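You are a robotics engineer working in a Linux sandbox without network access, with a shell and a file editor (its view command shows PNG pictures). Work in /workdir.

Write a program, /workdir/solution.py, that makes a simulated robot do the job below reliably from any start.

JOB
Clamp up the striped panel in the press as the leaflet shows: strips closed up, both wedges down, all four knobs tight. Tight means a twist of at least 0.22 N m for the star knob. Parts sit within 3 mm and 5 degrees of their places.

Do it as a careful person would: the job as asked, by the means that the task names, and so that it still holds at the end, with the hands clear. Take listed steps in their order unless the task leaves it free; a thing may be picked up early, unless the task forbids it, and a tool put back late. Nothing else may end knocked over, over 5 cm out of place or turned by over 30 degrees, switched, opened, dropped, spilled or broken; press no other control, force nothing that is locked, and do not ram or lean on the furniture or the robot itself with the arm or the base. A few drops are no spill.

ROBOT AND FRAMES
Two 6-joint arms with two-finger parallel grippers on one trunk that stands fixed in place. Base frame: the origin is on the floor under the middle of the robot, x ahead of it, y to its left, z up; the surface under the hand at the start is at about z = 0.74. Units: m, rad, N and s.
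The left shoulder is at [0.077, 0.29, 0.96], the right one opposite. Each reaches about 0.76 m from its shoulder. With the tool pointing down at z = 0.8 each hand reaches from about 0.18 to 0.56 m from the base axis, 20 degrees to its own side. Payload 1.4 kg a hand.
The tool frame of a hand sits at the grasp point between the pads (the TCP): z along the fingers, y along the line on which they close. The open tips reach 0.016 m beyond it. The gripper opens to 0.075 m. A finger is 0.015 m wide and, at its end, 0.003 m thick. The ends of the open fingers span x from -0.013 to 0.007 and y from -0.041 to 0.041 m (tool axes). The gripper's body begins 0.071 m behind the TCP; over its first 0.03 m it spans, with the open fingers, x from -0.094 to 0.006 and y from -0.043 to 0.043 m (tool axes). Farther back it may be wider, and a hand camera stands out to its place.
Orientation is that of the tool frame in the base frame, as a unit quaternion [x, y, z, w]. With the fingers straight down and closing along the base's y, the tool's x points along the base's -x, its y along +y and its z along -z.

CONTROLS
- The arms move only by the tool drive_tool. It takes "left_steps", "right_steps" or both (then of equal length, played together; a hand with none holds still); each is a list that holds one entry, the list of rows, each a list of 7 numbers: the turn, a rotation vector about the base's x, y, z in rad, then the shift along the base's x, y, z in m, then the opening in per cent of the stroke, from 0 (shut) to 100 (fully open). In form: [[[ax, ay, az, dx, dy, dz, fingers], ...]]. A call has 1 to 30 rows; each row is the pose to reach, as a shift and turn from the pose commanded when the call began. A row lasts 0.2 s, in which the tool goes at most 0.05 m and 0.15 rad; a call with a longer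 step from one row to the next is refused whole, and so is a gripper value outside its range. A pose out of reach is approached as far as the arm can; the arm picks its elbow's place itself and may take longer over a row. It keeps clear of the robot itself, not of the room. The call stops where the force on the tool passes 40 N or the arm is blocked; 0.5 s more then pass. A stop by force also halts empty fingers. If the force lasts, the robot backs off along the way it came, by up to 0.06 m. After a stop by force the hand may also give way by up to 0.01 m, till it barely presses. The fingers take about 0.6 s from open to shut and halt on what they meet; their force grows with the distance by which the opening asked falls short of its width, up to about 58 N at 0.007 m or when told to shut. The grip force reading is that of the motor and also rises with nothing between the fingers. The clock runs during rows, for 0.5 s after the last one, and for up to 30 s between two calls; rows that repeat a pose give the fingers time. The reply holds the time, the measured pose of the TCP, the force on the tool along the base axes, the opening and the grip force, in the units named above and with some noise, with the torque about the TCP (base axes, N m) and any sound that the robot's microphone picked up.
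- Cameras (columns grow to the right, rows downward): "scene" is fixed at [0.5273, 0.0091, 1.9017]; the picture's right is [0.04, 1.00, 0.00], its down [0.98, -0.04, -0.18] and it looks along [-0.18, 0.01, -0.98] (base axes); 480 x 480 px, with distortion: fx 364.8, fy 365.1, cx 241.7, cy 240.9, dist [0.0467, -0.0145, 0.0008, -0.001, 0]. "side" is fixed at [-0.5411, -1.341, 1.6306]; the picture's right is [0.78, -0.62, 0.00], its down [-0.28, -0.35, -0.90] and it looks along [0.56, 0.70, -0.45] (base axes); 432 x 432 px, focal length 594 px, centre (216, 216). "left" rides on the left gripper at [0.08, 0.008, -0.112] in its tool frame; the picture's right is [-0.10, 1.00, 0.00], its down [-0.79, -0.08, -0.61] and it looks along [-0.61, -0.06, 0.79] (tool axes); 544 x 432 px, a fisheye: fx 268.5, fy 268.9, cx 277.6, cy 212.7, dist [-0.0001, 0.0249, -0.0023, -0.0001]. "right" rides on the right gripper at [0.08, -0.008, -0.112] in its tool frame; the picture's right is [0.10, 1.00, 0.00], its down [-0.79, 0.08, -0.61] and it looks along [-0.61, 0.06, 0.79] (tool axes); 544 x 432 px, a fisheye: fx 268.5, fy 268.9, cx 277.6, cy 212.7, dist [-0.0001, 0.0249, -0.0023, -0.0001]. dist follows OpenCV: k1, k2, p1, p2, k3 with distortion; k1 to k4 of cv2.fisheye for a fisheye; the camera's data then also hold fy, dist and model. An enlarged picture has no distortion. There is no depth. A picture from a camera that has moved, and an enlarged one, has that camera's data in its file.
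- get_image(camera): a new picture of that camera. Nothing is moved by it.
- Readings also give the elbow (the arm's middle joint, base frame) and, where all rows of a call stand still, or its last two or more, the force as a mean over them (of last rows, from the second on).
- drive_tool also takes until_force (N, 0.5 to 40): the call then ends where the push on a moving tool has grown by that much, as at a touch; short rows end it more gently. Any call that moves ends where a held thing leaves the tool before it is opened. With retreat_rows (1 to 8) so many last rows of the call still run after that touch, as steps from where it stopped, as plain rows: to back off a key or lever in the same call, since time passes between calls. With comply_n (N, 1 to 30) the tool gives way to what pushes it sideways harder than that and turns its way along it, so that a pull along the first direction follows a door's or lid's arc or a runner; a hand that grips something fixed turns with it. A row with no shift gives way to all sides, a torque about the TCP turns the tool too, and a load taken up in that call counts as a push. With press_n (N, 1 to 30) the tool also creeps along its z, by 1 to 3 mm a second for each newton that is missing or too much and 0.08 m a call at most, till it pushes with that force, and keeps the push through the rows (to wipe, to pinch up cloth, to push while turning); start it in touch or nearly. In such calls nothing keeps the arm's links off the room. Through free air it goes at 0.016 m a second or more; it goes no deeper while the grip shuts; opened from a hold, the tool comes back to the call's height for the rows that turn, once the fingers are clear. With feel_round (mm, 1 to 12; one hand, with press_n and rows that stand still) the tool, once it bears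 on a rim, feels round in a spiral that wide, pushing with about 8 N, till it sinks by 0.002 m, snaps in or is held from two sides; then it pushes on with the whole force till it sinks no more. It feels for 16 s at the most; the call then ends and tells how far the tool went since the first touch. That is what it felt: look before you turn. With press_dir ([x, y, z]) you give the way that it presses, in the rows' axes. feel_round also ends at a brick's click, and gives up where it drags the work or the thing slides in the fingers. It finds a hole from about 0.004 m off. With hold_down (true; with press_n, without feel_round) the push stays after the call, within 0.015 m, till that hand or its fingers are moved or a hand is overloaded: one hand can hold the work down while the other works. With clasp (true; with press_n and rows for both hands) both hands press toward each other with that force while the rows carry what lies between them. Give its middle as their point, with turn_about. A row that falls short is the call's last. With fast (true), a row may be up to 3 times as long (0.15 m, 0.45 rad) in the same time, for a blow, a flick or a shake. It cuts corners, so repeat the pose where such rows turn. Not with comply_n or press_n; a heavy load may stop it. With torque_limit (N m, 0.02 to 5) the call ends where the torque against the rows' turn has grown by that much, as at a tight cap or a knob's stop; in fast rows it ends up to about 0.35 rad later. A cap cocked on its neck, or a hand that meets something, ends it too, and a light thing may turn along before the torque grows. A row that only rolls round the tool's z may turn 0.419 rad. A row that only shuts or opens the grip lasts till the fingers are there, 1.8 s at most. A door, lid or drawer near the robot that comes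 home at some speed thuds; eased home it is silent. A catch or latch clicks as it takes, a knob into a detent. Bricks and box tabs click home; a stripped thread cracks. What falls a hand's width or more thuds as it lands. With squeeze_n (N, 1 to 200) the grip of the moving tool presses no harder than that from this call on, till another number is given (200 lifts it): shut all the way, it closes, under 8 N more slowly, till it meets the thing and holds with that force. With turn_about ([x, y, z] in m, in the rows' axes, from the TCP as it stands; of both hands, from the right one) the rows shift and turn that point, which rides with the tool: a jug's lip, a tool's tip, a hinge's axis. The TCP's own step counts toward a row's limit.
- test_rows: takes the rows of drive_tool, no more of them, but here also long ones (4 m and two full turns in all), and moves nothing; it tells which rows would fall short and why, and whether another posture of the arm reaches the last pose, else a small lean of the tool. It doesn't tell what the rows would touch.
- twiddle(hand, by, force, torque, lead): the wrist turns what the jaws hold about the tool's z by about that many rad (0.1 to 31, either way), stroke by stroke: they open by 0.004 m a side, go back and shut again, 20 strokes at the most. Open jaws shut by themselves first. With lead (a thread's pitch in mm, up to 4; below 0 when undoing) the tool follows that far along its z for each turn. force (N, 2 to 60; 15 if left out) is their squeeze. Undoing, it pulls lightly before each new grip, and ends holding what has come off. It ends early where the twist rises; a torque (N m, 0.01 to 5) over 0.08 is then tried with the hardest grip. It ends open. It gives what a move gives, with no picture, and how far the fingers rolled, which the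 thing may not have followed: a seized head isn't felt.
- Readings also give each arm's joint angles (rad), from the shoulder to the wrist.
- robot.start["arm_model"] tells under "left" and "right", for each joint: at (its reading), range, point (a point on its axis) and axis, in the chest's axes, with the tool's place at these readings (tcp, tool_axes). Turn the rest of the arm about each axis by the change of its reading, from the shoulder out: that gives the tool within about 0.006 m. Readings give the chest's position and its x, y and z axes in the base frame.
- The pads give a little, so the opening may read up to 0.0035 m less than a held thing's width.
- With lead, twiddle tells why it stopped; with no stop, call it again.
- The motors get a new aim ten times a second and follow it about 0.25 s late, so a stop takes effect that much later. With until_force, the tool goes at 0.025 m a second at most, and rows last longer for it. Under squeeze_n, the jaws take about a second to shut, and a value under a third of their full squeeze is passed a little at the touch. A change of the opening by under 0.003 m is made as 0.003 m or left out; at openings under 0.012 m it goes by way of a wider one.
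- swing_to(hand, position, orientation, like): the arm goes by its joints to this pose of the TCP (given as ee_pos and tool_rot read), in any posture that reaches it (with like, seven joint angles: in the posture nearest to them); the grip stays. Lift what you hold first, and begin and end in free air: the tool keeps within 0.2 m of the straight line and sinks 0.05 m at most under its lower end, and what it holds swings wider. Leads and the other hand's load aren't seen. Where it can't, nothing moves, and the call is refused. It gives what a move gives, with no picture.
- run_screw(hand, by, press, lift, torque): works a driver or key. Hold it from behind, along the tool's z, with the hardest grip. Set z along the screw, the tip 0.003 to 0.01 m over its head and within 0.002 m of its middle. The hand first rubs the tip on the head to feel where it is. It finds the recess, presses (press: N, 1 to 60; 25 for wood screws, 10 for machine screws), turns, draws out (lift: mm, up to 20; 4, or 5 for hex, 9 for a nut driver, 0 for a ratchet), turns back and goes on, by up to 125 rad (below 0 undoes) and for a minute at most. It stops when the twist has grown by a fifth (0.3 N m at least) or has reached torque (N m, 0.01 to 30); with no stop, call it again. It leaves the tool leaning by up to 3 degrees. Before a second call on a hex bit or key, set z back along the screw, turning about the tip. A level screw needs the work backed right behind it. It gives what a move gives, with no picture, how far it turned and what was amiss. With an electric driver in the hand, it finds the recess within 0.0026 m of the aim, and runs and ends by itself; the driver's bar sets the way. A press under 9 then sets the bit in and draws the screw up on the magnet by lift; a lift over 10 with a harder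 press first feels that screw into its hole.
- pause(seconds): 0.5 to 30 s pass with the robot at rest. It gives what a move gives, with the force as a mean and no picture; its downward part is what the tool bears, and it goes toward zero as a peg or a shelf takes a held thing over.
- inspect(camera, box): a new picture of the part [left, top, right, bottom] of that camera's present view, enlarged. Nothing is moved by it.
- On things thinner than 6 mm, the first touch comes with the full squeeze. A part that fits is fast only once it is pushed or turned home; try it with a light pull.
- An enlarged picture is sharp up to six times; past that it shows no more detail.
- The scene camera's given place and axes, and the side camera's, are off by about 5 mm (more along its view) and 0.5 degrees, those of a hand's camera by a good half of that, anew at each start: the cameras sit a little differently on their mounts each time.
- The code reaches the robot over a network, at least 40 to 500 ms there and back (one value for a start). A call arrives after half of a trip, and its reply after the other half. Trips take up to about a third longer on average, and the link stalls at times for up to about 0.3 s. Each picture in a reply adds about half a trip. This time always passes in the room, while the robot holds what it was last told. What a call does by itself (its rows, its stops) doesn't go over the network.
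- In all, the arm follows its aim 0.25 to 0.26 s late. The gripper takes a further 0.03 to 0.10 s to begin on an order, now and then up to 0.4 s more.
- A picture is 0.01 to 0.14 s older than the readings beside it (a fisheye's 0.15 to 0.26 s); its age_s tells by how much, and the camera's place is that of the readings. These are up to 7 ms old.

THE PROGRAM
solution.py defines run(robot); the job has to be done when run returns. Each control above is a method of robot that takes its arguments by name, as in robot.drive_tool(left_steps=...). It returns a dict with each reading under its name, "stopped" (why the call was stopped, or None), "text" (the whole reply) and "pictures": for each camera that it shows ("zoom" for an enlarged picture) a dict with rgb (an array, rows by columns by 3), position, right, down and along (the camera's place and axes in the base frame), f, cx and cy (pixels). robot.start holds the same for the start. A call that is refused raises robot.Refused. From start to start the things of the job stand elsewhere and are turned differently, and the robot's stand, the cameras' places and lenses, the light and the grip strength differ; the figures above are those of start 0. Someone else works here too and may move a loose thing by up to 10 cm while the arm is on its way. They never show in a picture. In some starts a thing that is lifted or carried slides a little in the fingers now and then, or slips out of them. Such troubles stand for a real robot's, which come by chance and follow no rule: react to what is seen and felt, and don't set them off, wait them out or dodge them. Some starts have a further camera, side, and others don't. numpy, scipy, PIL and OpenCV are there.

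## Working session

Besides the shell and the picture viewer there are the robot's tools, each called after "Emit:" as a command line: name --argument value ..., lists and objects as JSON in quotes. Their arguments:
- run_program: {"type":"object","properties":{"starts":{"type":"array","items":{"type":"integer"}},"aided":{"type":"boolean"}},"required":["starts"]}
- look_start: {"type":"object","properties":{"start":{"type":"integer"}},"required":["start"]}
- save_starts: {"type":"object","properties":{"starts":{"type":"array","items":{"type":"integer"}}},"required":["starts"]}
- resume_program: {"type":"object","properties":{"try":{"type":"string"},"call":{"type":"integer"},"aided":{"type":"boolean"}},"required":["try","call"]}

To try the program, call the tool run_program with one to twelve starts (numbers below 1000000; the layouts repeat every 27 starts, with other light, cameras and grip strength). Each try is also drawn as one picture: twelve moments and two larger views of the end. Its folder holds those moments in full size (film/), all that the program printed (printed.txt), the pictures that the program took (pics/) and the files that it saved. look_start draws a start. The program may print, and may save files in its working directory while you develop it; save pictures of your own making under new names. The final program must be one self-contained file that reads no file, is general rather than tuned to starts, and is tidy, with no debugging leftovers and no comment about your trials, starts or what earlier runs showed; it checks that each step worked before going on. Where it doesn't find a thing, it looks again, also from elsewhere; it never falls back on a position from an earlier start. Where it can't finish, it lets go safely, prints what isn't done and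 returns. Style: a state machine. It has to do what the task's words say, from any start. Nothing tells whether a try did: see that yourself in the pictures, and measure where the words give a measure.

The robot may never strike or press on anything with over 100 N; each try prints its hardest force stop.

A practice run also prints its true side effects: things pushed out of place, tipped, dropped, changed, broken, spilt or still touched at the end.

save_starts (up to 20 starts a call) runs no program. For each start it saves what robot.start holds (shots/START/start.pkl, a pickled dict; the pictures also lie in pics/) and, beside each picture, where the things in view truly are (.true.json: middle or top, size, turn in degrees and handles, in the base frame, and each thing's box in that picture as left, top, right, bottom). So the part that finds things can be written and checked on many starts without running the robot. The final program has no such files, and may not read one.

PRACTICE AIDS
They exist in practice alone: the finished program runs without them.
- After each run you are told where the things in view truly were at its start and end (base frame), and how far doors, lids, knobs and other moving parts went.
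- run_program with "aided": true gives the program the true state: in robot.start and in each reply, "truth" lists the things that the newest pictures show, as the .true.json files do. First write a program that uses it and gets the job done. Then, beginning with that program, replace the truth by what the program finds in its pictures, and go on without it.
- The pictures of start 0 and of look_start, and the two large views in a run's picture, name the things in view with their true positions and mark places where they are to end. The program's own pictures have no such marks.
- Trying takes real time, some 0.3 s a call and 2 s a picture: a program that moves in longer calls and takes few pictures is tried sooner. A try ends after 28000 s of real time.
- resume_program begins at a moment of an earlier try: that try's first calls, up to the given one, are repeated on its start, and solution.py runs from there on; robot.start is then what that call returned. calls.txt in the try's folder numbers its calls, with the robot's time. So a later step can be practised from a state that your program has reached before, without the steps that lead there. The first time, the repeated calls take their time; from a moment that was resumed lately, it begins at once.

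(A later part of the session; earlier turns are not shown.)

```bash
cd /workdir; sed -n 420,640p src/f_cell.py
```

```text
        hand, planned, rest, blind = hold.hand, thing.pose, thing.rest, hold.grip.rough and thing.kind in TOPPLED
        hand.opening = hold.opening
        self.travel(hand, (planned @ hold.taking).shifted(0.035 * Z))
        turn = 0.002 / thing.shape.radius
        doubt = loose([0.003, 0.003, 0.005], turn) if thing.off_bench else lying(0.003, turn)
        _, items = self.look(hand) if blind else self.measure(hand, thing, doubt)
        thing.examined = True
        if thing.rest is not rest:
            return False
        if thing.kind == "knob" and not thing.toppled:
            back = Pose(R=thing.pose.R.T @ planned.R)
            hold.tool, hold.taking, planned = back @ hold.tool, back @ hold.taking, planned @ back.inv
        note("pick", thing.kind, "seen off", planned.twist_to(thing.pose) * 1e3, round(items[thing].quality, 2))  #D
        tool = thing.pose @ hold.taking
        for other, item in items.items():
            odd = item.quality < 0.48 if other is thing and not blind else item.seen > 60 and item.agree < 0.25
            if self.wary and odd and other.gap(hand_shape(hand.width), tool, 0.08) < 0.08:
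                self.wary = False
                raise Trouble(f"a {other.kind} has been moved")
        change, ways = planned.twist_to(thing.pose), [hand.solve(tool.shifted(h * Z), -0.01) for h in (0, 0.02)]
        if any(q is None for q in ways):
            return False
        easy = ways[0][2] > STRETCHED and self.clearance(tool, hold.opening, ignore=[thing]) > 0.003
        if np.linalg.norm(change[:3]) > (0.014 if easy else 0.005) or np.linalg.norm(change[3:]) > 0.3:
            return False
        hand.move(tool.shifted(0.02 * Z), tool.shifted(0.008 * Z))
        hand.arrive(tool, tool.shifted(0.008 * Z))
        hand.set_opening(0)
        note("gripped", thing.kind, hand.width, hold.grip.width, "off", tool.inv(hand.tool.p) * 1e3)  #D
        leeway = 0.012 if hold.grip.rough or thing.toppled else 0.0035
        if not (EMPTY if blind else hold.grip.width - 0.0015 - leeway) < hand.width < hold.grip.width - 0.0015 + leeway:
            thing.misses += 1
            raise Trouble(f"the fingers missed the {thing.kind}")
        if blind and thing.kind == "wedge":
            hold.tool = squared(hold.tool, rest, hand.width)
        grasp = hand.tool.inv @ thing.pose
        hand.held, hand.grasp = thing, Pose(grasp.p * [1, 0, 1] + hold.tool.inv.p * Y, hold.tool.inv.R)
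        hand.slip = np.c_[SLIP, np.r_[0, 0, 0, 0.2 * hold.tool.R[2]]] if blind or thing.kind == "knob" else SLIP
        self.wary, thing.settled, thing.misses, thing.taken_from = True, False, 0, thing.pose
        self.rise(hand, 0.025)
        if self.look(hand, zoom=CLOSE if thing.kind in TOPPLED else None, strict=False)[1][thing].agree > 0.7:
            hand.slip = 0.4 * hand.slip
        return True

    def release(self, hand, spare=0.010):
        hand.held.pose = hand.tool @ hand.grasp
        hand.held = None
        hand.set_opening(hand.width + spare)

    def hover(self, hand, pose, zoom=None):
        """Bring the held thing to the pose and see how it lies in the fingers; go on until the two agree."""
        thing = hand.held
        for _ in range(4):
            self.travel(hand, pose @ hand.grasp.inv)
            if not self.look(hand, zoom=zoom, strict=False)[1][thing].found:
                self.rise(hand, 0.02)
                self.look(hand, zoom=zoom)
            elif np.linalg.norm((hand.tool @ hand.grasp)(thing.shape.corners) - pose(thing.shape.corners), axis=1).max() < 0.008:
                return
        raise Trouble(f"the {thing.kind} does not come to lie over its place")

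    def set_down(self, hand, spot):
        """Set the held thing on the bench; from under one that leans there, the lower finger is drawn out sideways."""
        def level(pose):
            return spot.nudged(spot.twist_to(pose) * [1, 1, 0, 0, 0, 1])

        thing = hand.held
        self.travel(hand, spot.shifted(0.015 * Z) @ hand.grasp.inv)
        self.look(hand, zoom=CLOSE if thing.kind in TOPPLED else None, strict=False)
        aim = level(hand.tool @ hand.grasp)
        hand.move(*[aim.shifted(h * Z) @ hand.grasp.inv for h in (0.008, -0.001)], step=0.004, learn=0)
        self.release(hand, 0.02 if thing.kind in TOPPLED else 0.01)
        thing.pose, thing.sighted, thing.examined = level(thing.pose), False, False
        thing.turn_known &= thing.kind != "wedge"
        if thing.kind not in TOPPLED and (spot @ thing.rest.inv).tilt > 0.5:
            hand.move(hand.tool.shifted(0.022 * spot.R[:, 1]), step=0.005, learn=0)
            thing.pose = Pose.flat(*(thing.middle + 0.008 * spot.R[:, 1])[:2], BENCH, thing.pose.yaw)
            thing.turn_known = thing.kind != "wide ash"
        self.rise(hand, 0.035)

    def put_aside(self, hand):
        """Stand the held thing on the nearest free spot that the hand can reach with it, or else where it was taken from."""
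        thing = hand.held
        thing.pose = hand.tool @ hand.grasp
        for spot in self.free_spots(thing, thing.rest):
            for place in (spot @ turn for turn in all_round((0, 0, 0), [Pose()], likeness(thing.kind, thing.rest))):
                tool = place @ hand.grasp.inv
                if hand.solve(tool, 0.15) is not None and self.reaches(hand, tool) and self.clearance(tool.shifted(0.005 * Z), hand.width + 0.012) > 0.002:
                    return self.set_down(hand, place)
        with suppress(Trouble):
            self.set_down(hand, thing.taken_from)
        if hand.held:
            drop = next(h for h in np.arange(0, 0.5, 0.002) if self.clearance(hand.tool.shifted(-h * Z), hand.width, thing, hand.grasp) < 0.001)
            hand.move(hand.tool.shifted(-drop * Z), learn=0)
            self.release(hand)

    def find_groove(self, strip):
        """Look at a long side of a wide ash strip, and turn its frame so that the groove lies at -y."""
        along = np.arange(-0.11, 0.11, 0.002)
        for offset, side in ((0.15, 1), (0.15, -1), (0.09, 1), (0.09, -1), (0.22, 1), (0.22, -1)):
            face = np.array([[(x, side * strip.shape.high[1], z) for x in along] for z in (0.0035, 0.0075, 0.009, 0.0105, 0.0148)])
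            point = strip.pose((0, side * offset, 0.075))
            stands = ((hand, pad_pose(point + 0.03 * unit((point - shoulder(hand.side)) * [1, 1, 0]), heading, lean))
                      for lean in (0.15, 0.45, 0.72) for hand in sorted(self.hands, key=lambda hand: -hand.side * point[1])
                      for heading in wrap(strip.pose.yaw, np.pi) + np.array([0, np.pi]))
            hand, tool = next(((hand, tool) for hand, tool in stands
                               if self.reaches(hand, tool) and self.clearance(tool, STROKE) > 0.015), (None, None))
            if hand is None:
                continue
            hand.opening = STROKE
            self.travel(hand, tool)
            match, items = self.measure(hand, strip, lying(0.003, 0.02), hand.box_round(strip.middle, 200))
            if strip.toppled:
                return
            shade = match.brightness(items[strip].local(face))
            shade = shade[:, ~np.isnan(shade).any(0)]
            note("GROOVE", side, offset, shade.shape[1], np.median(shade, 1) if shade.size else None, np.degrees(strip.pose.yaw), strip.pose.p)  #D
            if shade.shape[1] > 30:
                groove = np.median(shade[1:4].min(0) / shade[[0, 4]].mean(0))
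                note("  ratio", groove)  #D
                if not 0.85 < groove < 0.9:
                    if (groove < 0.85) == (side > 0):
                        strip.pose = strip.pose @ Pose.flat(0, 0, 0, np.pi)
                    strip.turn_known = True
                    return
        raise Trouble("the groove of a wide ash strip cannot be seen")

    def find_slope(self, wedge):
        """Look at a wedge across its corners, up to three times, until one of its four turns fits clearly best."""
        def stand(heading):
            stands = ((hand, Pose(wedge.middle, tool_axes(heading, lean)) @ Pose((-0.024, 0, -0.07)))
                      for lean in (0.45, 0.6, 0.3, 0.72, 0.84) for hand in self.handiest())
            return next(((hand, tool) for hand, tool in stands if self.reaches(hand, tool) and self.clearance(tool, STROKE) > 0.012), None)

        headings = [wedge.pose.yaw + (k + 0.5) * np.pi / 2 + aside for aside in (0, 0.35, -0.35) for k in range(4)]
        for hand, tool in islice(filter(None, map(stand, headings)), 3):
            hand.opening = STROKE
            self.travel(hand, tool)
            match, items = self.measure(hand, wedge, lying(0.003, 0.1))
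            if wedge.toppled:
                return
            turns = [wedge.pose @ Pose.flat(0, 0, 0, k * np.pi / 2) for k in range(4)]
            *_, second, best = sorted(match.rivals(items[wedge], turns, lying(0.003, 0.1)), key=lambda rival: rival.quality)
            note("SLOPE", hand.name, round(best.quality, 2), round(second.quality, 2), round(best.seen), "turned by", round(np.degrees(wrap(best.pose.yaw - wedge.pose.yaw))), best.pose.p)  #D
            if best.quality > max(second.quality + 0.15, 0.55):
                wedge.pose, wedge.turn_known, wedge.examined = best.pose, True, True
                return

    def draw_in(self, knob):
        """With the hand on its side, pinch the near rim of a knob that stands too far off for a grip, and draw it nearer."""
        hand = min(self.hands, key=lambda hand: np.linalg.norm(knob.pose.p - shoulder(hand.side)))

        def pinch(aside, lean, roll):
            """The tool's pose with its lower finger under the star, and the level way in which it points."""
            heading = bearing(hand.side, knob.pose.p) + aside
            R, ahead = tool_axes(heading, lean) @ rot(roll * Z), rot(heading * Z)[:, 0]
            return Pose(knob.pose(0.016 * Z) - 0.008 * ahead - 0.016 * R[:, 2], R), ahead

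        def fits(tool, ahead):
            way = [tool.shifted(-back * ahead) for back in (0, 0.03, 0.06, 0.09)]
            return all(self.reaches(hand, tool) and self.clearance(tool, PINCH, ignore=[knob]) > 0.001 for tool in way)

        stand = next((stand for stand in product((0, 0.2, -0.2, 0.4, -0.4), (1.2, 1.1), (np.pi / 2, -np.pi / 2)) if fits(*pinch(*stand))), None)
        if stand is None:
            raise Trouble("a knob is out of reach")
        (tool, ahead), hand.opening = pinch(*stand), PINCH
        note("DRAW", stand, hand.solve(tool))  #D
        self.travel(hand, tool.shifted(0.015 * Z - 0.03 * ahead))
        for above in (0.004, 0.001):
            self.measure(hand, knob, lying(0.002, 0.1), hand.box_round(knob.middle, 180))
            tool, ahead = pinch(*stand)
            hand.move(tool.shifted(above * Z - 0.018 * ahead), step=0.004)
        hand.arrive(tool, tool.shifted(above * Z - 0.018 * ahead))
        hand.set_opening(0)
        note("pinched", hand.width, tool.inv(hand.tool.p) * 1e3)  #D
        self.look(hand, zoom=CLOSE)  #D
        if hand.width > 0.005:
            hand.move(tool.shifted(0.006 * Z - 0.01 * ahead), tool.shifted(0.006 * Z - 0.055 * ahead), tool.shifted(-0.06 * ahead), learn=0)
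            knob.pose = knob.pose.shifted(-0.06 * ahead)
        hand.set_opening(PINCH)
        self.look(hand, zoom=CLOSE)  #D
        hand.move(hand.tool.shifted(0.002 * Z - 0.03 * ahead))
        knob.sighted = knob.examined = False
        self.sight(knob, 0.005)

    def next_carry(self, things, goal):
        """A carry toward the goal for one of the things, or else one that helps a toppled thing up."""
        standing = [thing for thing in things if not thing.toppled]
        carry = self.plan(standing, [goal]) if standing else None
        thing = next((thing for thing in things if thing.toppled), None)
        if carry or thing is None:
            return carry
        turns = [-min(thing.rest.tilt, np.pi / 2) * Y] if thing.kind in TOPPLED else [TIPPING * X, -TIPPING * X]
        return self.plan([thing], [spot for turn in turns for spot in self.free_spots(thing, grounded(thing.shape, rot(turn) @ thing.rest.R))])

    def fetch(self, things, goal):
        """Take one of the things so that it can go to the goal; gives the hand and the thing's pose there."""
        for _ in range(12):
            for thing in things:
                if not thing.turn_known and not thing.toppled:
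                    (self.find_slope if thing.kind == "wedge" else self.find_groove)(thing)
            carry = self.next_carry(things, goal)
            thing, hold, end = carry or (things[0], None, None)
            if not thing.examined and (carry is None or hold.grip.rough or thing.toppled):
                self.sight(thing, 0.003)
            elif carry is None and thing.kind == "knob" and not thing.toppled:
                self.draw_in(thing)
            elif carry is None:
                break
            else:
                note("FETCH", thing.kind, hold.hand.name, "lean", hold.grip.lean, "rough" * hold.grip.rough, "cost", hold.cost, end.cost, thing.pose.p, round(thing.rest.tilt, 1), "direct" if end.pose is goal else (end.pose.p, round(end.pose.tilt, 1)))  #D
                if self.pick(thing, hold):
                    hand, there, things = hold.hand, end.pose @ end.tool @ hold.tool.inv, [thing]
                    if hand.solve(there @ hand.grasp.inv, -0.04) is None:
                        self.put_aside(hand)
                    elif end.pose is goal:
                        return hand, there
                    else:
                        self.set_down(hand, there)
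        raise Trouble(f"no way to bring a {things[0].kind} to its place")
```

```bash
cd /workdir; cat src/h_job.py
```

```text
# ---------------------------------------------------------------- the steps of the job

# From the fence toward the robot: each strip's kind, the width of its top and its turn (a wide ash has its groove at -y).
PANEL = [("wide ash", 0.036, -1), ("narrow walnut", 0.020, -1), ("narrow ash", 0.026, -1), ("wide walnut", 0.028, -1),
         ("narrow ash", 0.026, -1), ("narrow walnut", 0.020, -1), ("wide ash", 0.036, 1)]
STRIP_X = FENCE_X - np.cumsum([width for _, width, _ in PANEL]) + [width / 2 for _, width, _ in PANEL]
PANEL_END_X = FENCE_X - sum(width for _, width, _ in PANEL)
# How far short of its place each strip is left until the wedges go in, and by how much more it may be.
SHORT = [(0.008, 0.004)] * 4 + [(0.007, 0.002), (0.005, 0.0012), (0.0032, 0.0006)]
WEDGE_X, WEDGE_DOWN, WEDGE_SLOPE, WEDGE_PLAY, WEDGE_OPEN = -0.0986, 0.0243, 0.007 / 0.045, 0.0007, 0.044
BLOCK_X, BLOCK_TOP = -0.1085, 0.047
THREAD_START, LEAD = 0.0772, 0.00125 / (2 * np.pi)
KNOB_GRIP, KNOB_OPEN, TURN_STEP = np.array([0, 0, 0.0155]), 0.052, 0.125
FREE_RUN, TIGHT = 34.0, 0.37


class Press(Cell):
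    """The things that can be done at the press, each checked through a hand's camera."""

    def __init__(self, robot):
        super().__init__(robot)
        self.placed = []

    def spare(self, kind):
        """The parts of that kind that may be used next: one that was left lying in the press goes before all others."""
        things = [thing for thing in self.things if thing.kind == kind and thing not in self.placed]
        return [thing for thing in things if thing.off_bench] or things

    def in_press(self, kind):
        return [thing for thing in self.placed if thing.kind.endswith(kind)]

    @staticmethod
    def sits(thing, goal, shift, turn):
        """Whether the thing's top lies that near to where it belongs, along and about the goal's axes."""
        top = Pose(thing.shape.high[2] * Z)
        off = top.twist_to(goal.inv @ thing.pose @ top)
        note("SITS", thing.kind, np.round(off * 1e3, 1).tolist())  #D
        return np.all(np.abs(off) <= np.r_[shift, turn])

    def accept(self, thing, goal, shift, turn):
        if not self.sits(thing, goal, shift, turn):
            raise Trouble(f"the {thing.kind} does not sit right")
        self.placed.append(thing)

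    def calibrate(self, hand):
        """Find the fingers in the camera's picture, then look at the press from three sides."""
        hand.find_fingers()
        for heading, lean, x, y in ((-0.5, 0.3, -0.03, 0.06), (0.3, 0.6, 0.0, 0.0), (-1.4, 0.45, -0.07, 0.05)):
            pose = pad_pose(self.press.pose((x, y * hand.side, 0.16)), heading * hand.side, lean)
            if hand.solve(pose) is not None:
                self.travel(hand, pose)
                self.look(hand)

    def misplaced(self):
        """Look over the finished work from both sides, and name the parts that are off their places."""
        press, off = self.press.pose, set()
        for hand in self.handiest():
            stands = (pad_pose(press((x, 0.07 * hand.side, 0.13)), -0.5 * hand.side, lean) for x in (-0.06, -0.09) for lean in (0.45, 0.3, 0.6))
            tool = next((tool for tool in stands if self.reaches(hand, tool)), None)
            if tool is None:
                continue
            self.travel(hand, tool)
            wedge = self.in_press("wedge")[hand.side > 0]
            with suppress(Trouble):
                self.sight_wedge(hand, wedge, 0.002)
            if not self.sits(wedge, self.wedge_place(hand.side), [0.003, 0.003, 0.004], [0.09] * 3):
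                off.add(wedge.kind)
            off |= {thing.kind for thing, item in self.look(hand)[1].items() if thing in self.placed and item.seen > 50 and item.agree < 0.3}
        return sorted(off)

    # ---- strips

    def lay_strip(self, k):
        """Lay the strip on the runners, short of its place: its near end goes in first, against the side rail."""
        kind, _, way = PANEL[k]
        x = min(STRIP_X[k] - (0.017 if k == len(PANEL) - 1 else 0.025), -0.04)
        hand, goal = self.fetch(self.spare(kind), self.press.pose @ Pose.flat(x, 0, RUNNER_TOP, way * np.pi / 2))
        strip = hand.held
        near = unit(((goal @ hand.grasp.inv).R[:, 0]) * [1, 1, 0])
        dipped = goal.nudged(np.r_[0.002 * Z, 0.07 * np.cross(Z, near)], goal.p + 0.068 * near)
        above = dipped.shifted(0.022 * Z - 0.004 * near)
        for push in (0.003, 0.005, 0.007):
            self.hover(hand, above)
            poses = [dipped.shifted(-0.004 * near), dipped.shifted(push * near), dipped.shifted(push * near), goal.shifted(push * near)]
            hand.move(*[pose @ hand.grasp.inv for pose in poses], step=0.004, learn=0)
            if (hand.tool @ hand.grasp).p[2] < goal.p[2] + 0.008:
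                break
            note("RELAY")  #D
            hand.move(above @ hand.grasp.inv, learn=0)
        else:
            raise Trouble("a strip does not go down between the rails")
        self.release(hand, 0.006)
        strip.pose = goal
        self.rise(hand, 0.04)
        self.measure(hand, strip, lying(0.002, 0.01))
        self.accept(strip, goal, [0.008, 0.01, 0.003], [0.12, 0.03, 0.08])

    def get_behind(self, k):
        """Bring both fingertips over the runners behind the strip; gives the hand, its pose there and with the strip home."""
        strip, press = self.placed[k], self.press.pose
        point = np.array([STRIP_X[k] - PANEL[k][1] / 2 - 0.012, 0, RUNNER_TOP + 0.0135])
        stands = ((hand, press @ pad_pose(point, 0, lean)) for lean in (0.35, 0.5, 0.62) for hand in self.handiest())
        hand, home = next(((hand, home) for hand, home in stands if self.reaches(hand, home.shifted(0.01 * X))), (None, None))
        if hand is None:
            raise Trouble("no hand reaches the fence")
        back = STRIP_X[k] - strip.shape.high[1] - press.inv(strip.pose(strip.shape.corners))[:, 0].min()
        start = home.shifted(-(max(back, 0) + 0.008) * press.R[:, 0])
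        hand.opening = 0.05
        self.travel(hand, start.shifted(0.03 * Z))
        return hand, start, home

    def strip_place(self, k, short=0.0):
        press = self.press.pose
        return press @ Pose.flat(STRIP_X[k] - short, 0, RUNNER_TOP, np.sign(wrap(self.placed[k].pose.yaw - press.yaw)) * np.pi / 2)

    def sight_strips(self, hand, k, short):
        """Measure the strip, which should lie about that far short of its place and have pushed on those ahead."""
        for j, strip in enumerate(self.placed[:k + 1]):
            strip.pose = self.strip_place(j, short if j == k else min(short, self.slack(j).mean()))
        self.measure(hand, strip, lying(0.003, 0.01))
        note("strip", k, "short", short * 1e3, "slack", self.slack(k) * 1e3, np.array([self.slack(j).mean() for j in range(k)]) * 1e3)  #D
        return self.slack(k)

    def close_strip(self, k):
        """Push the strip onto those ahead in short strokes; the panel's last way to the fence is left to the wedges."""
        hand, start, home = self.get_behind(k)
        self.measure(hand, self.placed[k], loose(0.0015, [0.02, 0.015, 0.01]))
        if not self.sits(self.placed[k], self.strip_place(k, self.slack(k).mean()), [0.004, 0.003, 0.0035], [0.15, 0.025, 0.08]):
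            return False
        hand.move(start)
        ahead, (short, leeway) = self.press.pose.R[:, 0], SHORT[k]
        aim, drag = home.shifted(-(short + 0.0035) * ahead), 0.2 * sum(strip.weight for strip in self.placed[:k])
        for _ in range(12):
            hand.move(aim, step=0.006, force=np.r_[drag * ahead, 0, 0, 0], learn=0)
            felt = max((home.p - hand.tool.p) @ ahead, 0)
            hand.move(aim.shifted(-0.012 * ahead), step=0.012, learn=0)
            right, left = self.sight_strips(hand, k, felt)
            if max(right, left) < short + leeway:
                break
            skew_by = np.clip((right - left) / (2 * SLOT_Y), -0.015, 0.015)
            aim = aim.nudged(0.8 * np.r_[max((right + left) / 2 - short, 0) * ahead, skew_by * Z], aim(PAD))
        self.rise(hand, 0.04)
        return self.sight_strips(hand, k, (right + left) / 2).max() < short + leeway + 0.001

    def slack(self, k):
        """How far the strip lies short of its place, at the right and at the left wedge."""
        ends = self.press.pose.inv(self.placed[k].pose(np.outer([-1, 1], SLOT_Y * X)))
        return STRIP_X[k] - ends[np.argsort(ends[:, 1]), 0]

    # ---- wedges

    def wedge_place(self, side, above=0.0):
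        """A wedge's pose against its block, that far above its place."""
        return self.press.pose @ Pose((WEDGE_X - WEDGE_SLOPE * above, side * SLOT_Y, WEDGE_DOWN + above))

    def wedge_height(self, wedge):
        return wedge.pose(wedge.shape.high * Z)[2] - wedge.shape.high[2] - BENCH - WEDGE_DOWN

    def sight_wedge(self, hand, wedge, doubt):
        """Measure how far the wedge stands above its place."""
        spread = loose([0.0002, 0.001, doubt], [0.015, 0.003, 0.004])
        spread[:3, 2] -= WEDGE_SLOPE * doubt * self.press.pose.R[:, 0]
        self.measure(hand, wedge, spread, hand.box_round(wedge.middle, 180))
        return self.wedge_height(wedge)

    def set_wedge(self, side):
        """Hang the wedge's thin end into its slot and lower it along the block: if it fell, it would drive itself too deep."""
        def slack():
            return np.clip(self.slack(len(PANEL) - 1)[int(side > 0)], 0.0015, 0.0036)

        hand, _ = self.fetch(self.spare("wedge"), self.wedge_place(side, 0.005))
        wedge = hand.held
        entry = self.press.pose @ Pose(((BLOCK_X + PANEL_END_X - slack()) / 2 - 0.0035, side * SLOT_Y, PANEL_TOP + 0.004))
        self.hover(hand, entry.shifted(0.012 * Z), CLOSE)
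        drift = np.zeros(3)
        for attempt in range(10):
            aim = entry.shifted(-drift)
            if attempt:
                hand.move(aim.shifted(0.012 * Z) @ hand.grasp.inv, step=0.006, learn=0)
            hand.move(aim @ hand.grasp.inv, step=0.004, learn=0)
            self.look(hand, zoom=CLOSE)
            miss = ((hand.tool @ hand.grasp).p - entry.p) * [1, 1, 0]
            drift += 0.6 * miss
            note("  wedge miss", miss * 1e3, (hand.tool @ hand.grasp).twist_to(entry)[2:] * 1e3, "SLACK", self.slack(6) * 1e3)  #D
            if np.abs(miss).max() < 0.0008 + 0.0002 * attempt:
                aim = aim.shifted(-0.014 * Z)
                hand.move(aim @ hand.grasp.inv, step=0.004, learn=0)
                self.look(hand, zoom=CLOSE)
                note("  wedge in", self.press.pose.inv((hand.tool @ hand.grasp).p) * 1e3, "SLACK", self.slack(6) * 1e3)  #D
                if (hand.tool @ hand.grasp).p[2] < BENCH + BLOCK_TOP - 0.003:
                    break
        else:
            raise Trouble("a wedge does not enter its slot")
        seat = self.wedge_place(side, (slack() - WEDGE_PLAY) / WEDGE_SLOPE)
        rest = seat((-0.0006, 0, 0)) - (hand.tool @ hand.grasp).p
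        if rest[2] < -0.001:
            hand.move(aim.shifted(rest * [1, 0.7, 1]) @ hand.grasp.inv, step=0.003, learn=0)
        self.look(hand, zoom=CLOSE)  #D
        note("  wedge low", (seat.inv @ hand.tool @ hand.grasp).p * 1e3, "SLACK", self.slack(6) * 1e3)  #D
        self.release(hand, 0.008)
        wedge.pose, wedge.settled = seat, True
        note("  wedge let go", self.sight_wedge(hand, wedge, 0.004) * 1e3, "SLACK", self.slack(6) * 1e3)  #D
        for attempt in range(4):
            self.rise(hand, 0.025)
            place = self.wedge_place(side, self.sight_wedge(hand, wedge, 0.004))
            note("  wedge stands", self.wedge_height(wedge) * 1e3, "SLACK", self.slack(6) * 1e3)  #D
            if self.sits(wedge, place, [0.003, 0.0015, 0.003], [0.055, 0.1, 0.06]) or attempt == 3:
                break
            hand = self.straighten(wedge, place)
            wedge.pose = place
        self.accept(wedge, place, [0.003, 0.003, 0.003], [0.08, 0.1, 0.08])

    def straighten(self, wedge, place):
        """Shut the fingers on a loose wedge's flanks, which brings it into line with them, and let go; gives the hand."""
        stands = ((hand, place @ pad_pose(0.042 * Z, 0, lean)) for hand in self.handiest() for lean in LEANS[:6])
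        hand, tool = next(((hand, tool) for hand, tool in stands
                           if self.reaches(hand, tool) and self.clearance(tool, WEDGE_OPEN, ignore=[wedge]) > 0.001), (None, None))
        if hand is None:
            raise Trouble("no hand can straighten a wedge")
        hand.opening = WEDGE_OPEN
        self.travel(hand, tool.shifted(0.022 * Z))
        self.look(hand)
        hand.move(tool.shifted(0.008 * Z))
        hand.arrive(tool, tool.shifted(0.008 * Z))
        hand.set_opening(0)
        hand.set_opening(WEDGE_OPEN)
        return hand

    def tap_wedge(self, wedge, height):
        """Tap the wedge down with the fingertips, a little deeper each time, until it stands no higher than that."""
        top = wedge.pose((0.001, 0, 0.045))
        poses = [Pose(top, tool_axes(heading, lean)) @ Pose((0, 0, -0.0155)) for lean in (0.45, 0.3, 0.15, 0) for heading in (0, -0.4, 0.4)]
        hand, tool = next(((hand, tool) for tool in poses for hand in self.handiest()
                           if self.reaches(hand, tool) and hand.can_push(tool, np.r_[-15 * Z, 0, 0, 0])), (None, None))
        if hand is None:
            raise Trouble("no hand can tap a wedge")
        hand.opening = 0.016
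        self.travel(hand, tool.shifted(0.016 * Z))
        first = now = self.sight_wedge(hand, wedge, 0.003)
        depth = -0.001
        while now > height:
            if depth > first - now + 0.04:
                raise Trouble("a wedge does not go down")
            hand.move(tool.shifted(-depth * Z), tool.shifted(-depth * Z), tool.shifted((0.016 + now - first) * Z), step=0.008, learn=0)
            before, now = now, self.sight_wedge(hand, wedge, 0.0015)
            note("  tap", depth * 1e3, "->", now * 1e3, self.press.pose.inv(wedge.pose.p)[:2] * 1e3)  #D
            depth += np.clip(0.3 * now, 0.0007, 0.002) * (1 if before - now < 0.002 else 0.5)
        self.rise(hand, 0.02)

    def settle_panel(self):
        """With the wedges down, the strips lie at their places for good."""
        for k, strip in enumerate(self.placed[:len(PANEL)]):
            strip.pose, strip.settled = self.strip_place(k, 0.0007), True

    # ---- bars and knobs

    def slip_over_studs(self, hand, on_top, holes):
        """Lower the held thing's holes over the studs; if it stays on top, lift it and try a little to one side."""
        def sunk():
            return (on_top(holes) - (hand.tool @ hand.grasp)(holes))[:, 2].min()

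        self.hover(hand, on_top.shifted(0.012 * Z), CLOSE)
        drift = np.zeros(3)
        for attempt in range(16):
            wanted = on_top.shifted(min(attempt // 2, 5) * 0.0002 * RANDOM.normal(size=3) * [1, 1, 0])
            aim = wanted.shifted(-drift)
            hand.move(*[aim.shifted(h * Z) @ hand.grasp.inv for h in (0.004, -0.009)], step=0.003, learn=0)
            drift += 0.35 * ((hand.tool @ hand.grasp).p - wanted.p) * [1, 1, 0]
            note("  sunk", sunk() * 1e3, hand.force)  #D
            if sunk() > 0.0035:
                self.look(hand, zoom=CLOSE)
                note("  seen", sunk() * 1e3)  #D
                if sunk() > 0.004:
                    return
            hand.move(aim.shifted(0.012 * Z) @ hand.grasp.inv, step=0.004, learn=0)
            self.look(hand, zoom=CLOSE)
        raise Trouble(f"the {hand.held.kind} does not go over the stud")

    def set_bar(self, side):
        hand, goal = self.fetch(self.spare("bar"), self.press.pose @ Pose.flat(0, side * STUD_Y, PANEL_TOP))
        bar = hand.held
        self.slip_over_studs(hand, goal.shifted((STUD_TOP - PANEL_TOP) * Z), np.outer([-1, 1], STUD_X * X))
        hand.move(goal.shifted(0.003 * Z) @ hand.grasp.inv, step=0.004, learn=0)
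        self.release(hand, 0.008)
        bar.pose = goal
        self.rise(hand, 0.04)
        self.measure(hand, bar, loose([0.001, 0.001, 0.003], [0.02, 0.02, 0.005]))
        self.accept(bar, goal, [0.004, 0.003, 0.005], [0.1, 0.04, 0.03])
        bar.pose, bar.settled = goal, True

    def start_knob(self, stud):
        hand, goal = self.fetch(self.spare("knob"), self.press.pose @ Pose(stud + THREAD_START * Z))
        knob = hand.held
        self.slip_over_studs(hand, goal.shifted((STUD_TOP - THREAD_START) * Z), np.zeros((1, 3)))
        hand.follow([hand.q], learn=0)
        self.release(hand, 0.012)
        knob.pose = Pose.flat(*goal.p, knob.pose.yaw)
        self.rise(hand, 0.03)
        self.measure(hand, knob, loose([0.0007, 0.0007, 0.002], [0.02, 0.02, 0.3]), CLOSE)
        self.accept(knob, Pose.flat(*goal.p, knob.pose.yaw), [0.003, 0.003, 0.0035], [0.12, 0.12, 1])
        knob.pose, knob.stud, knob.settled = Pose.flat(*goal.p, knob.pose.yaw), goal.p, True

    def widest_stroke(self, knob):
        """The hand, its lean and its longest clockwise run of headings round the knob."""
        point = np.r_[knob.stud[:2], BENCH + BAR_TOP] + KNOB_GRIP

        def elbow(hand, tool):
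            """The elbow's bend at that pose, or 0 where the hand does not fit."""
            q = hand.solve(tool, 0.03)
            fits = (q is not None and hand.solve(tool.shifted(0.02 * Z), 0.02) is not None and hand.trunk_gap(q) > 0.008
                    and self.clearance(tool, KNOB_OPEN, ignore=[knob], beyond=0.006) > 0.004)
            return q[2] if fits else 0

        options = []
        for hand in self.hands:
            headings = bearing(hand.side, point) + np.arange(15, -16, -1) * TURN_STEP
            for lean in LEANS:
                bends = np.array([elbow(hand, pad_pose(point, heading, lean)) for heading in headings])
                for least, worth in ((0.75, 1), (0.6, 0.65), (0.45, 0.3)):
                    ends = np.flatnonzero(np.diff(np.r_[0, bends > least, 0])).reshape(-1, 2)
                    worth *= (1 - 0.4 * abs(lean)) * (1 - 0.1 * hand.parked)
                    options += [((b - a - 1) * worth, hand, lean, headings[a:b]) for a, b in ends if b - a > 2]
        if not options:
            raise Trouble("no hand can turn a knob")
        note("STROKES", [(round(o[0], 1), o[1].name, o[2], len(o[3])) for o in sorted(options, key=lambda o: -o[0])[:2]])  #D
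        return max(options, key=lambda option: option[0])[1:]

    def sight_knob(self, hand, knob, tool):
        """Look at the knob from over the tool's pose; gives how much higher it stands than its turns have brought it."""
        counted = knob.pose = Pose.flat(*knob.stud[:2], max(knob.stud[2] - knob.turned * LEAD, BENCH + BAR_TOP), knob.pose.yaw)
        for height in (0.02, 0.035):
            self.travel(hand, self.raised(hand, tool, height) or tool.shifted(0.02 * Z))
            if self.look(hand, {knob: np.diag([0, 0, 0.0015, 0, 0, 0.3])[:, [2, 5]]}, CLOSE)[1][knob].found:
                break
        behind = knob.pose.p[2] - counted.p[2]
        note("knob turned", knob.turned, "seen higher by", behind * 1e3, height)  #D
        knob.pose = Pose.flat(*counted.p, knob.pose.yaw)
        return behind

    def twist_knob(self, hand, knob, tools):
        """Turn the gripped knob through the tool's poses and give the twist, in N m, that is felt at the end."""
        path, before = [hand.solve(tool, -0.04) for tool in tools], hand.tool
        try:
            hand.follow(path + path[-1:] * 3, force=np.r_[-2 * Z, 0, 0, 0], ramp=min(len(path), 2), learn=0)
        finally:
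            turned = -np.unwrap([0] + [before.twist_to(tool)[5] for tool in tools[:-1] + [hand.tool]])[-1]
            knob.turned, knob.pose = knob.turned + turned, knob.pose.nudged(np.r_[0, 0, 0, 0, 0, -turned])
            knob.pose.p[2] = max(knob.stud[2] - knob.turned * LEAD, BENCH + BAR_TOP)
        return (hand.moment + np.cross(hand.tool.p - knob.pose.p, hand.force))[2]

    def screw(self, knob, until=np.inf):
        """Turn the knob in strokes until it has made that many rad or is tight; small steps near its seat."""
        hand, lean, headings = self.widest_stroke(knob)

        def tools(headings):
            return [pad_pose(knob.pose(KNOB_GRIP), heading, lean) for heading in headings]

        def swing(first, last):
            run = headings[min(first, last):max(first, last) + 1][::1 if last > first else -1]
            path = [hand.solve(tool, -0.04) for tool in tools(run)]
            hand.follow(path + path[-1:] * 3, learn=0)

        at, tight, hand.opening = len(headings) // 2, 0, KNOB_OPEN
        middle, = tools([headings[at]])
        self.sight_knob(hand, knob, middle)
        hand.move(middle.shifted(0.008 * Z), step=0.005)
        hand.arrive(middle, middle.shifted(0.008 * Z))
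        while knob.turned < min(until, 2 * FREE_RUN) and tight < 2:
            swing(at, 0)
            hand.set_opening(0)
            if abs(hand.width - KNOB_WIDTH + 0.0015) > 0.005:
                raise Trouble("the fingers missed a knob")
            at = 0
            while at + 1 < len(headings) and knob.turned < until and tight < 2:
                free = (FREE_RUN - knob.turned) / TURN_STEP if knob.twist < 0.15 else 0
                steps = int(max(free + 1, 3 if knob.twist < 0.15 else 2 if knob.twist < TIGHT else 1))
                felt = self.twist_knob(hand, knob, tools(headings[at + 1:at + 1 + steps]))
                if free > 0:
                    knob.drag.append(felt)
                at, knob.twist = min(at + steps, len(headings) - 1), felt - np.clip(np.median(knob.drag), 0, 0.15)
                tight = tight + 1 + (knob.twist >= 1.5 * TIGHT) if knob.twist >= TIGHT else 0
                note("  twist", round(knob.turned, 2), round(felt, 2), round(knob.twist, 2), hand.force)  #D
            hand.set_opening(KNOB_OPEN)
        swing(at, len(headings) // 2)
        behind = self.sight_knob(hand, knob, tools([headings[len(headings) // 2]])[0])
        if behind > 0.003:
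            knob.turned = max(knob.turned - behind / LEAD, 0)
            raise Trouble("a knob does not come down")
        return tight >= 2
```

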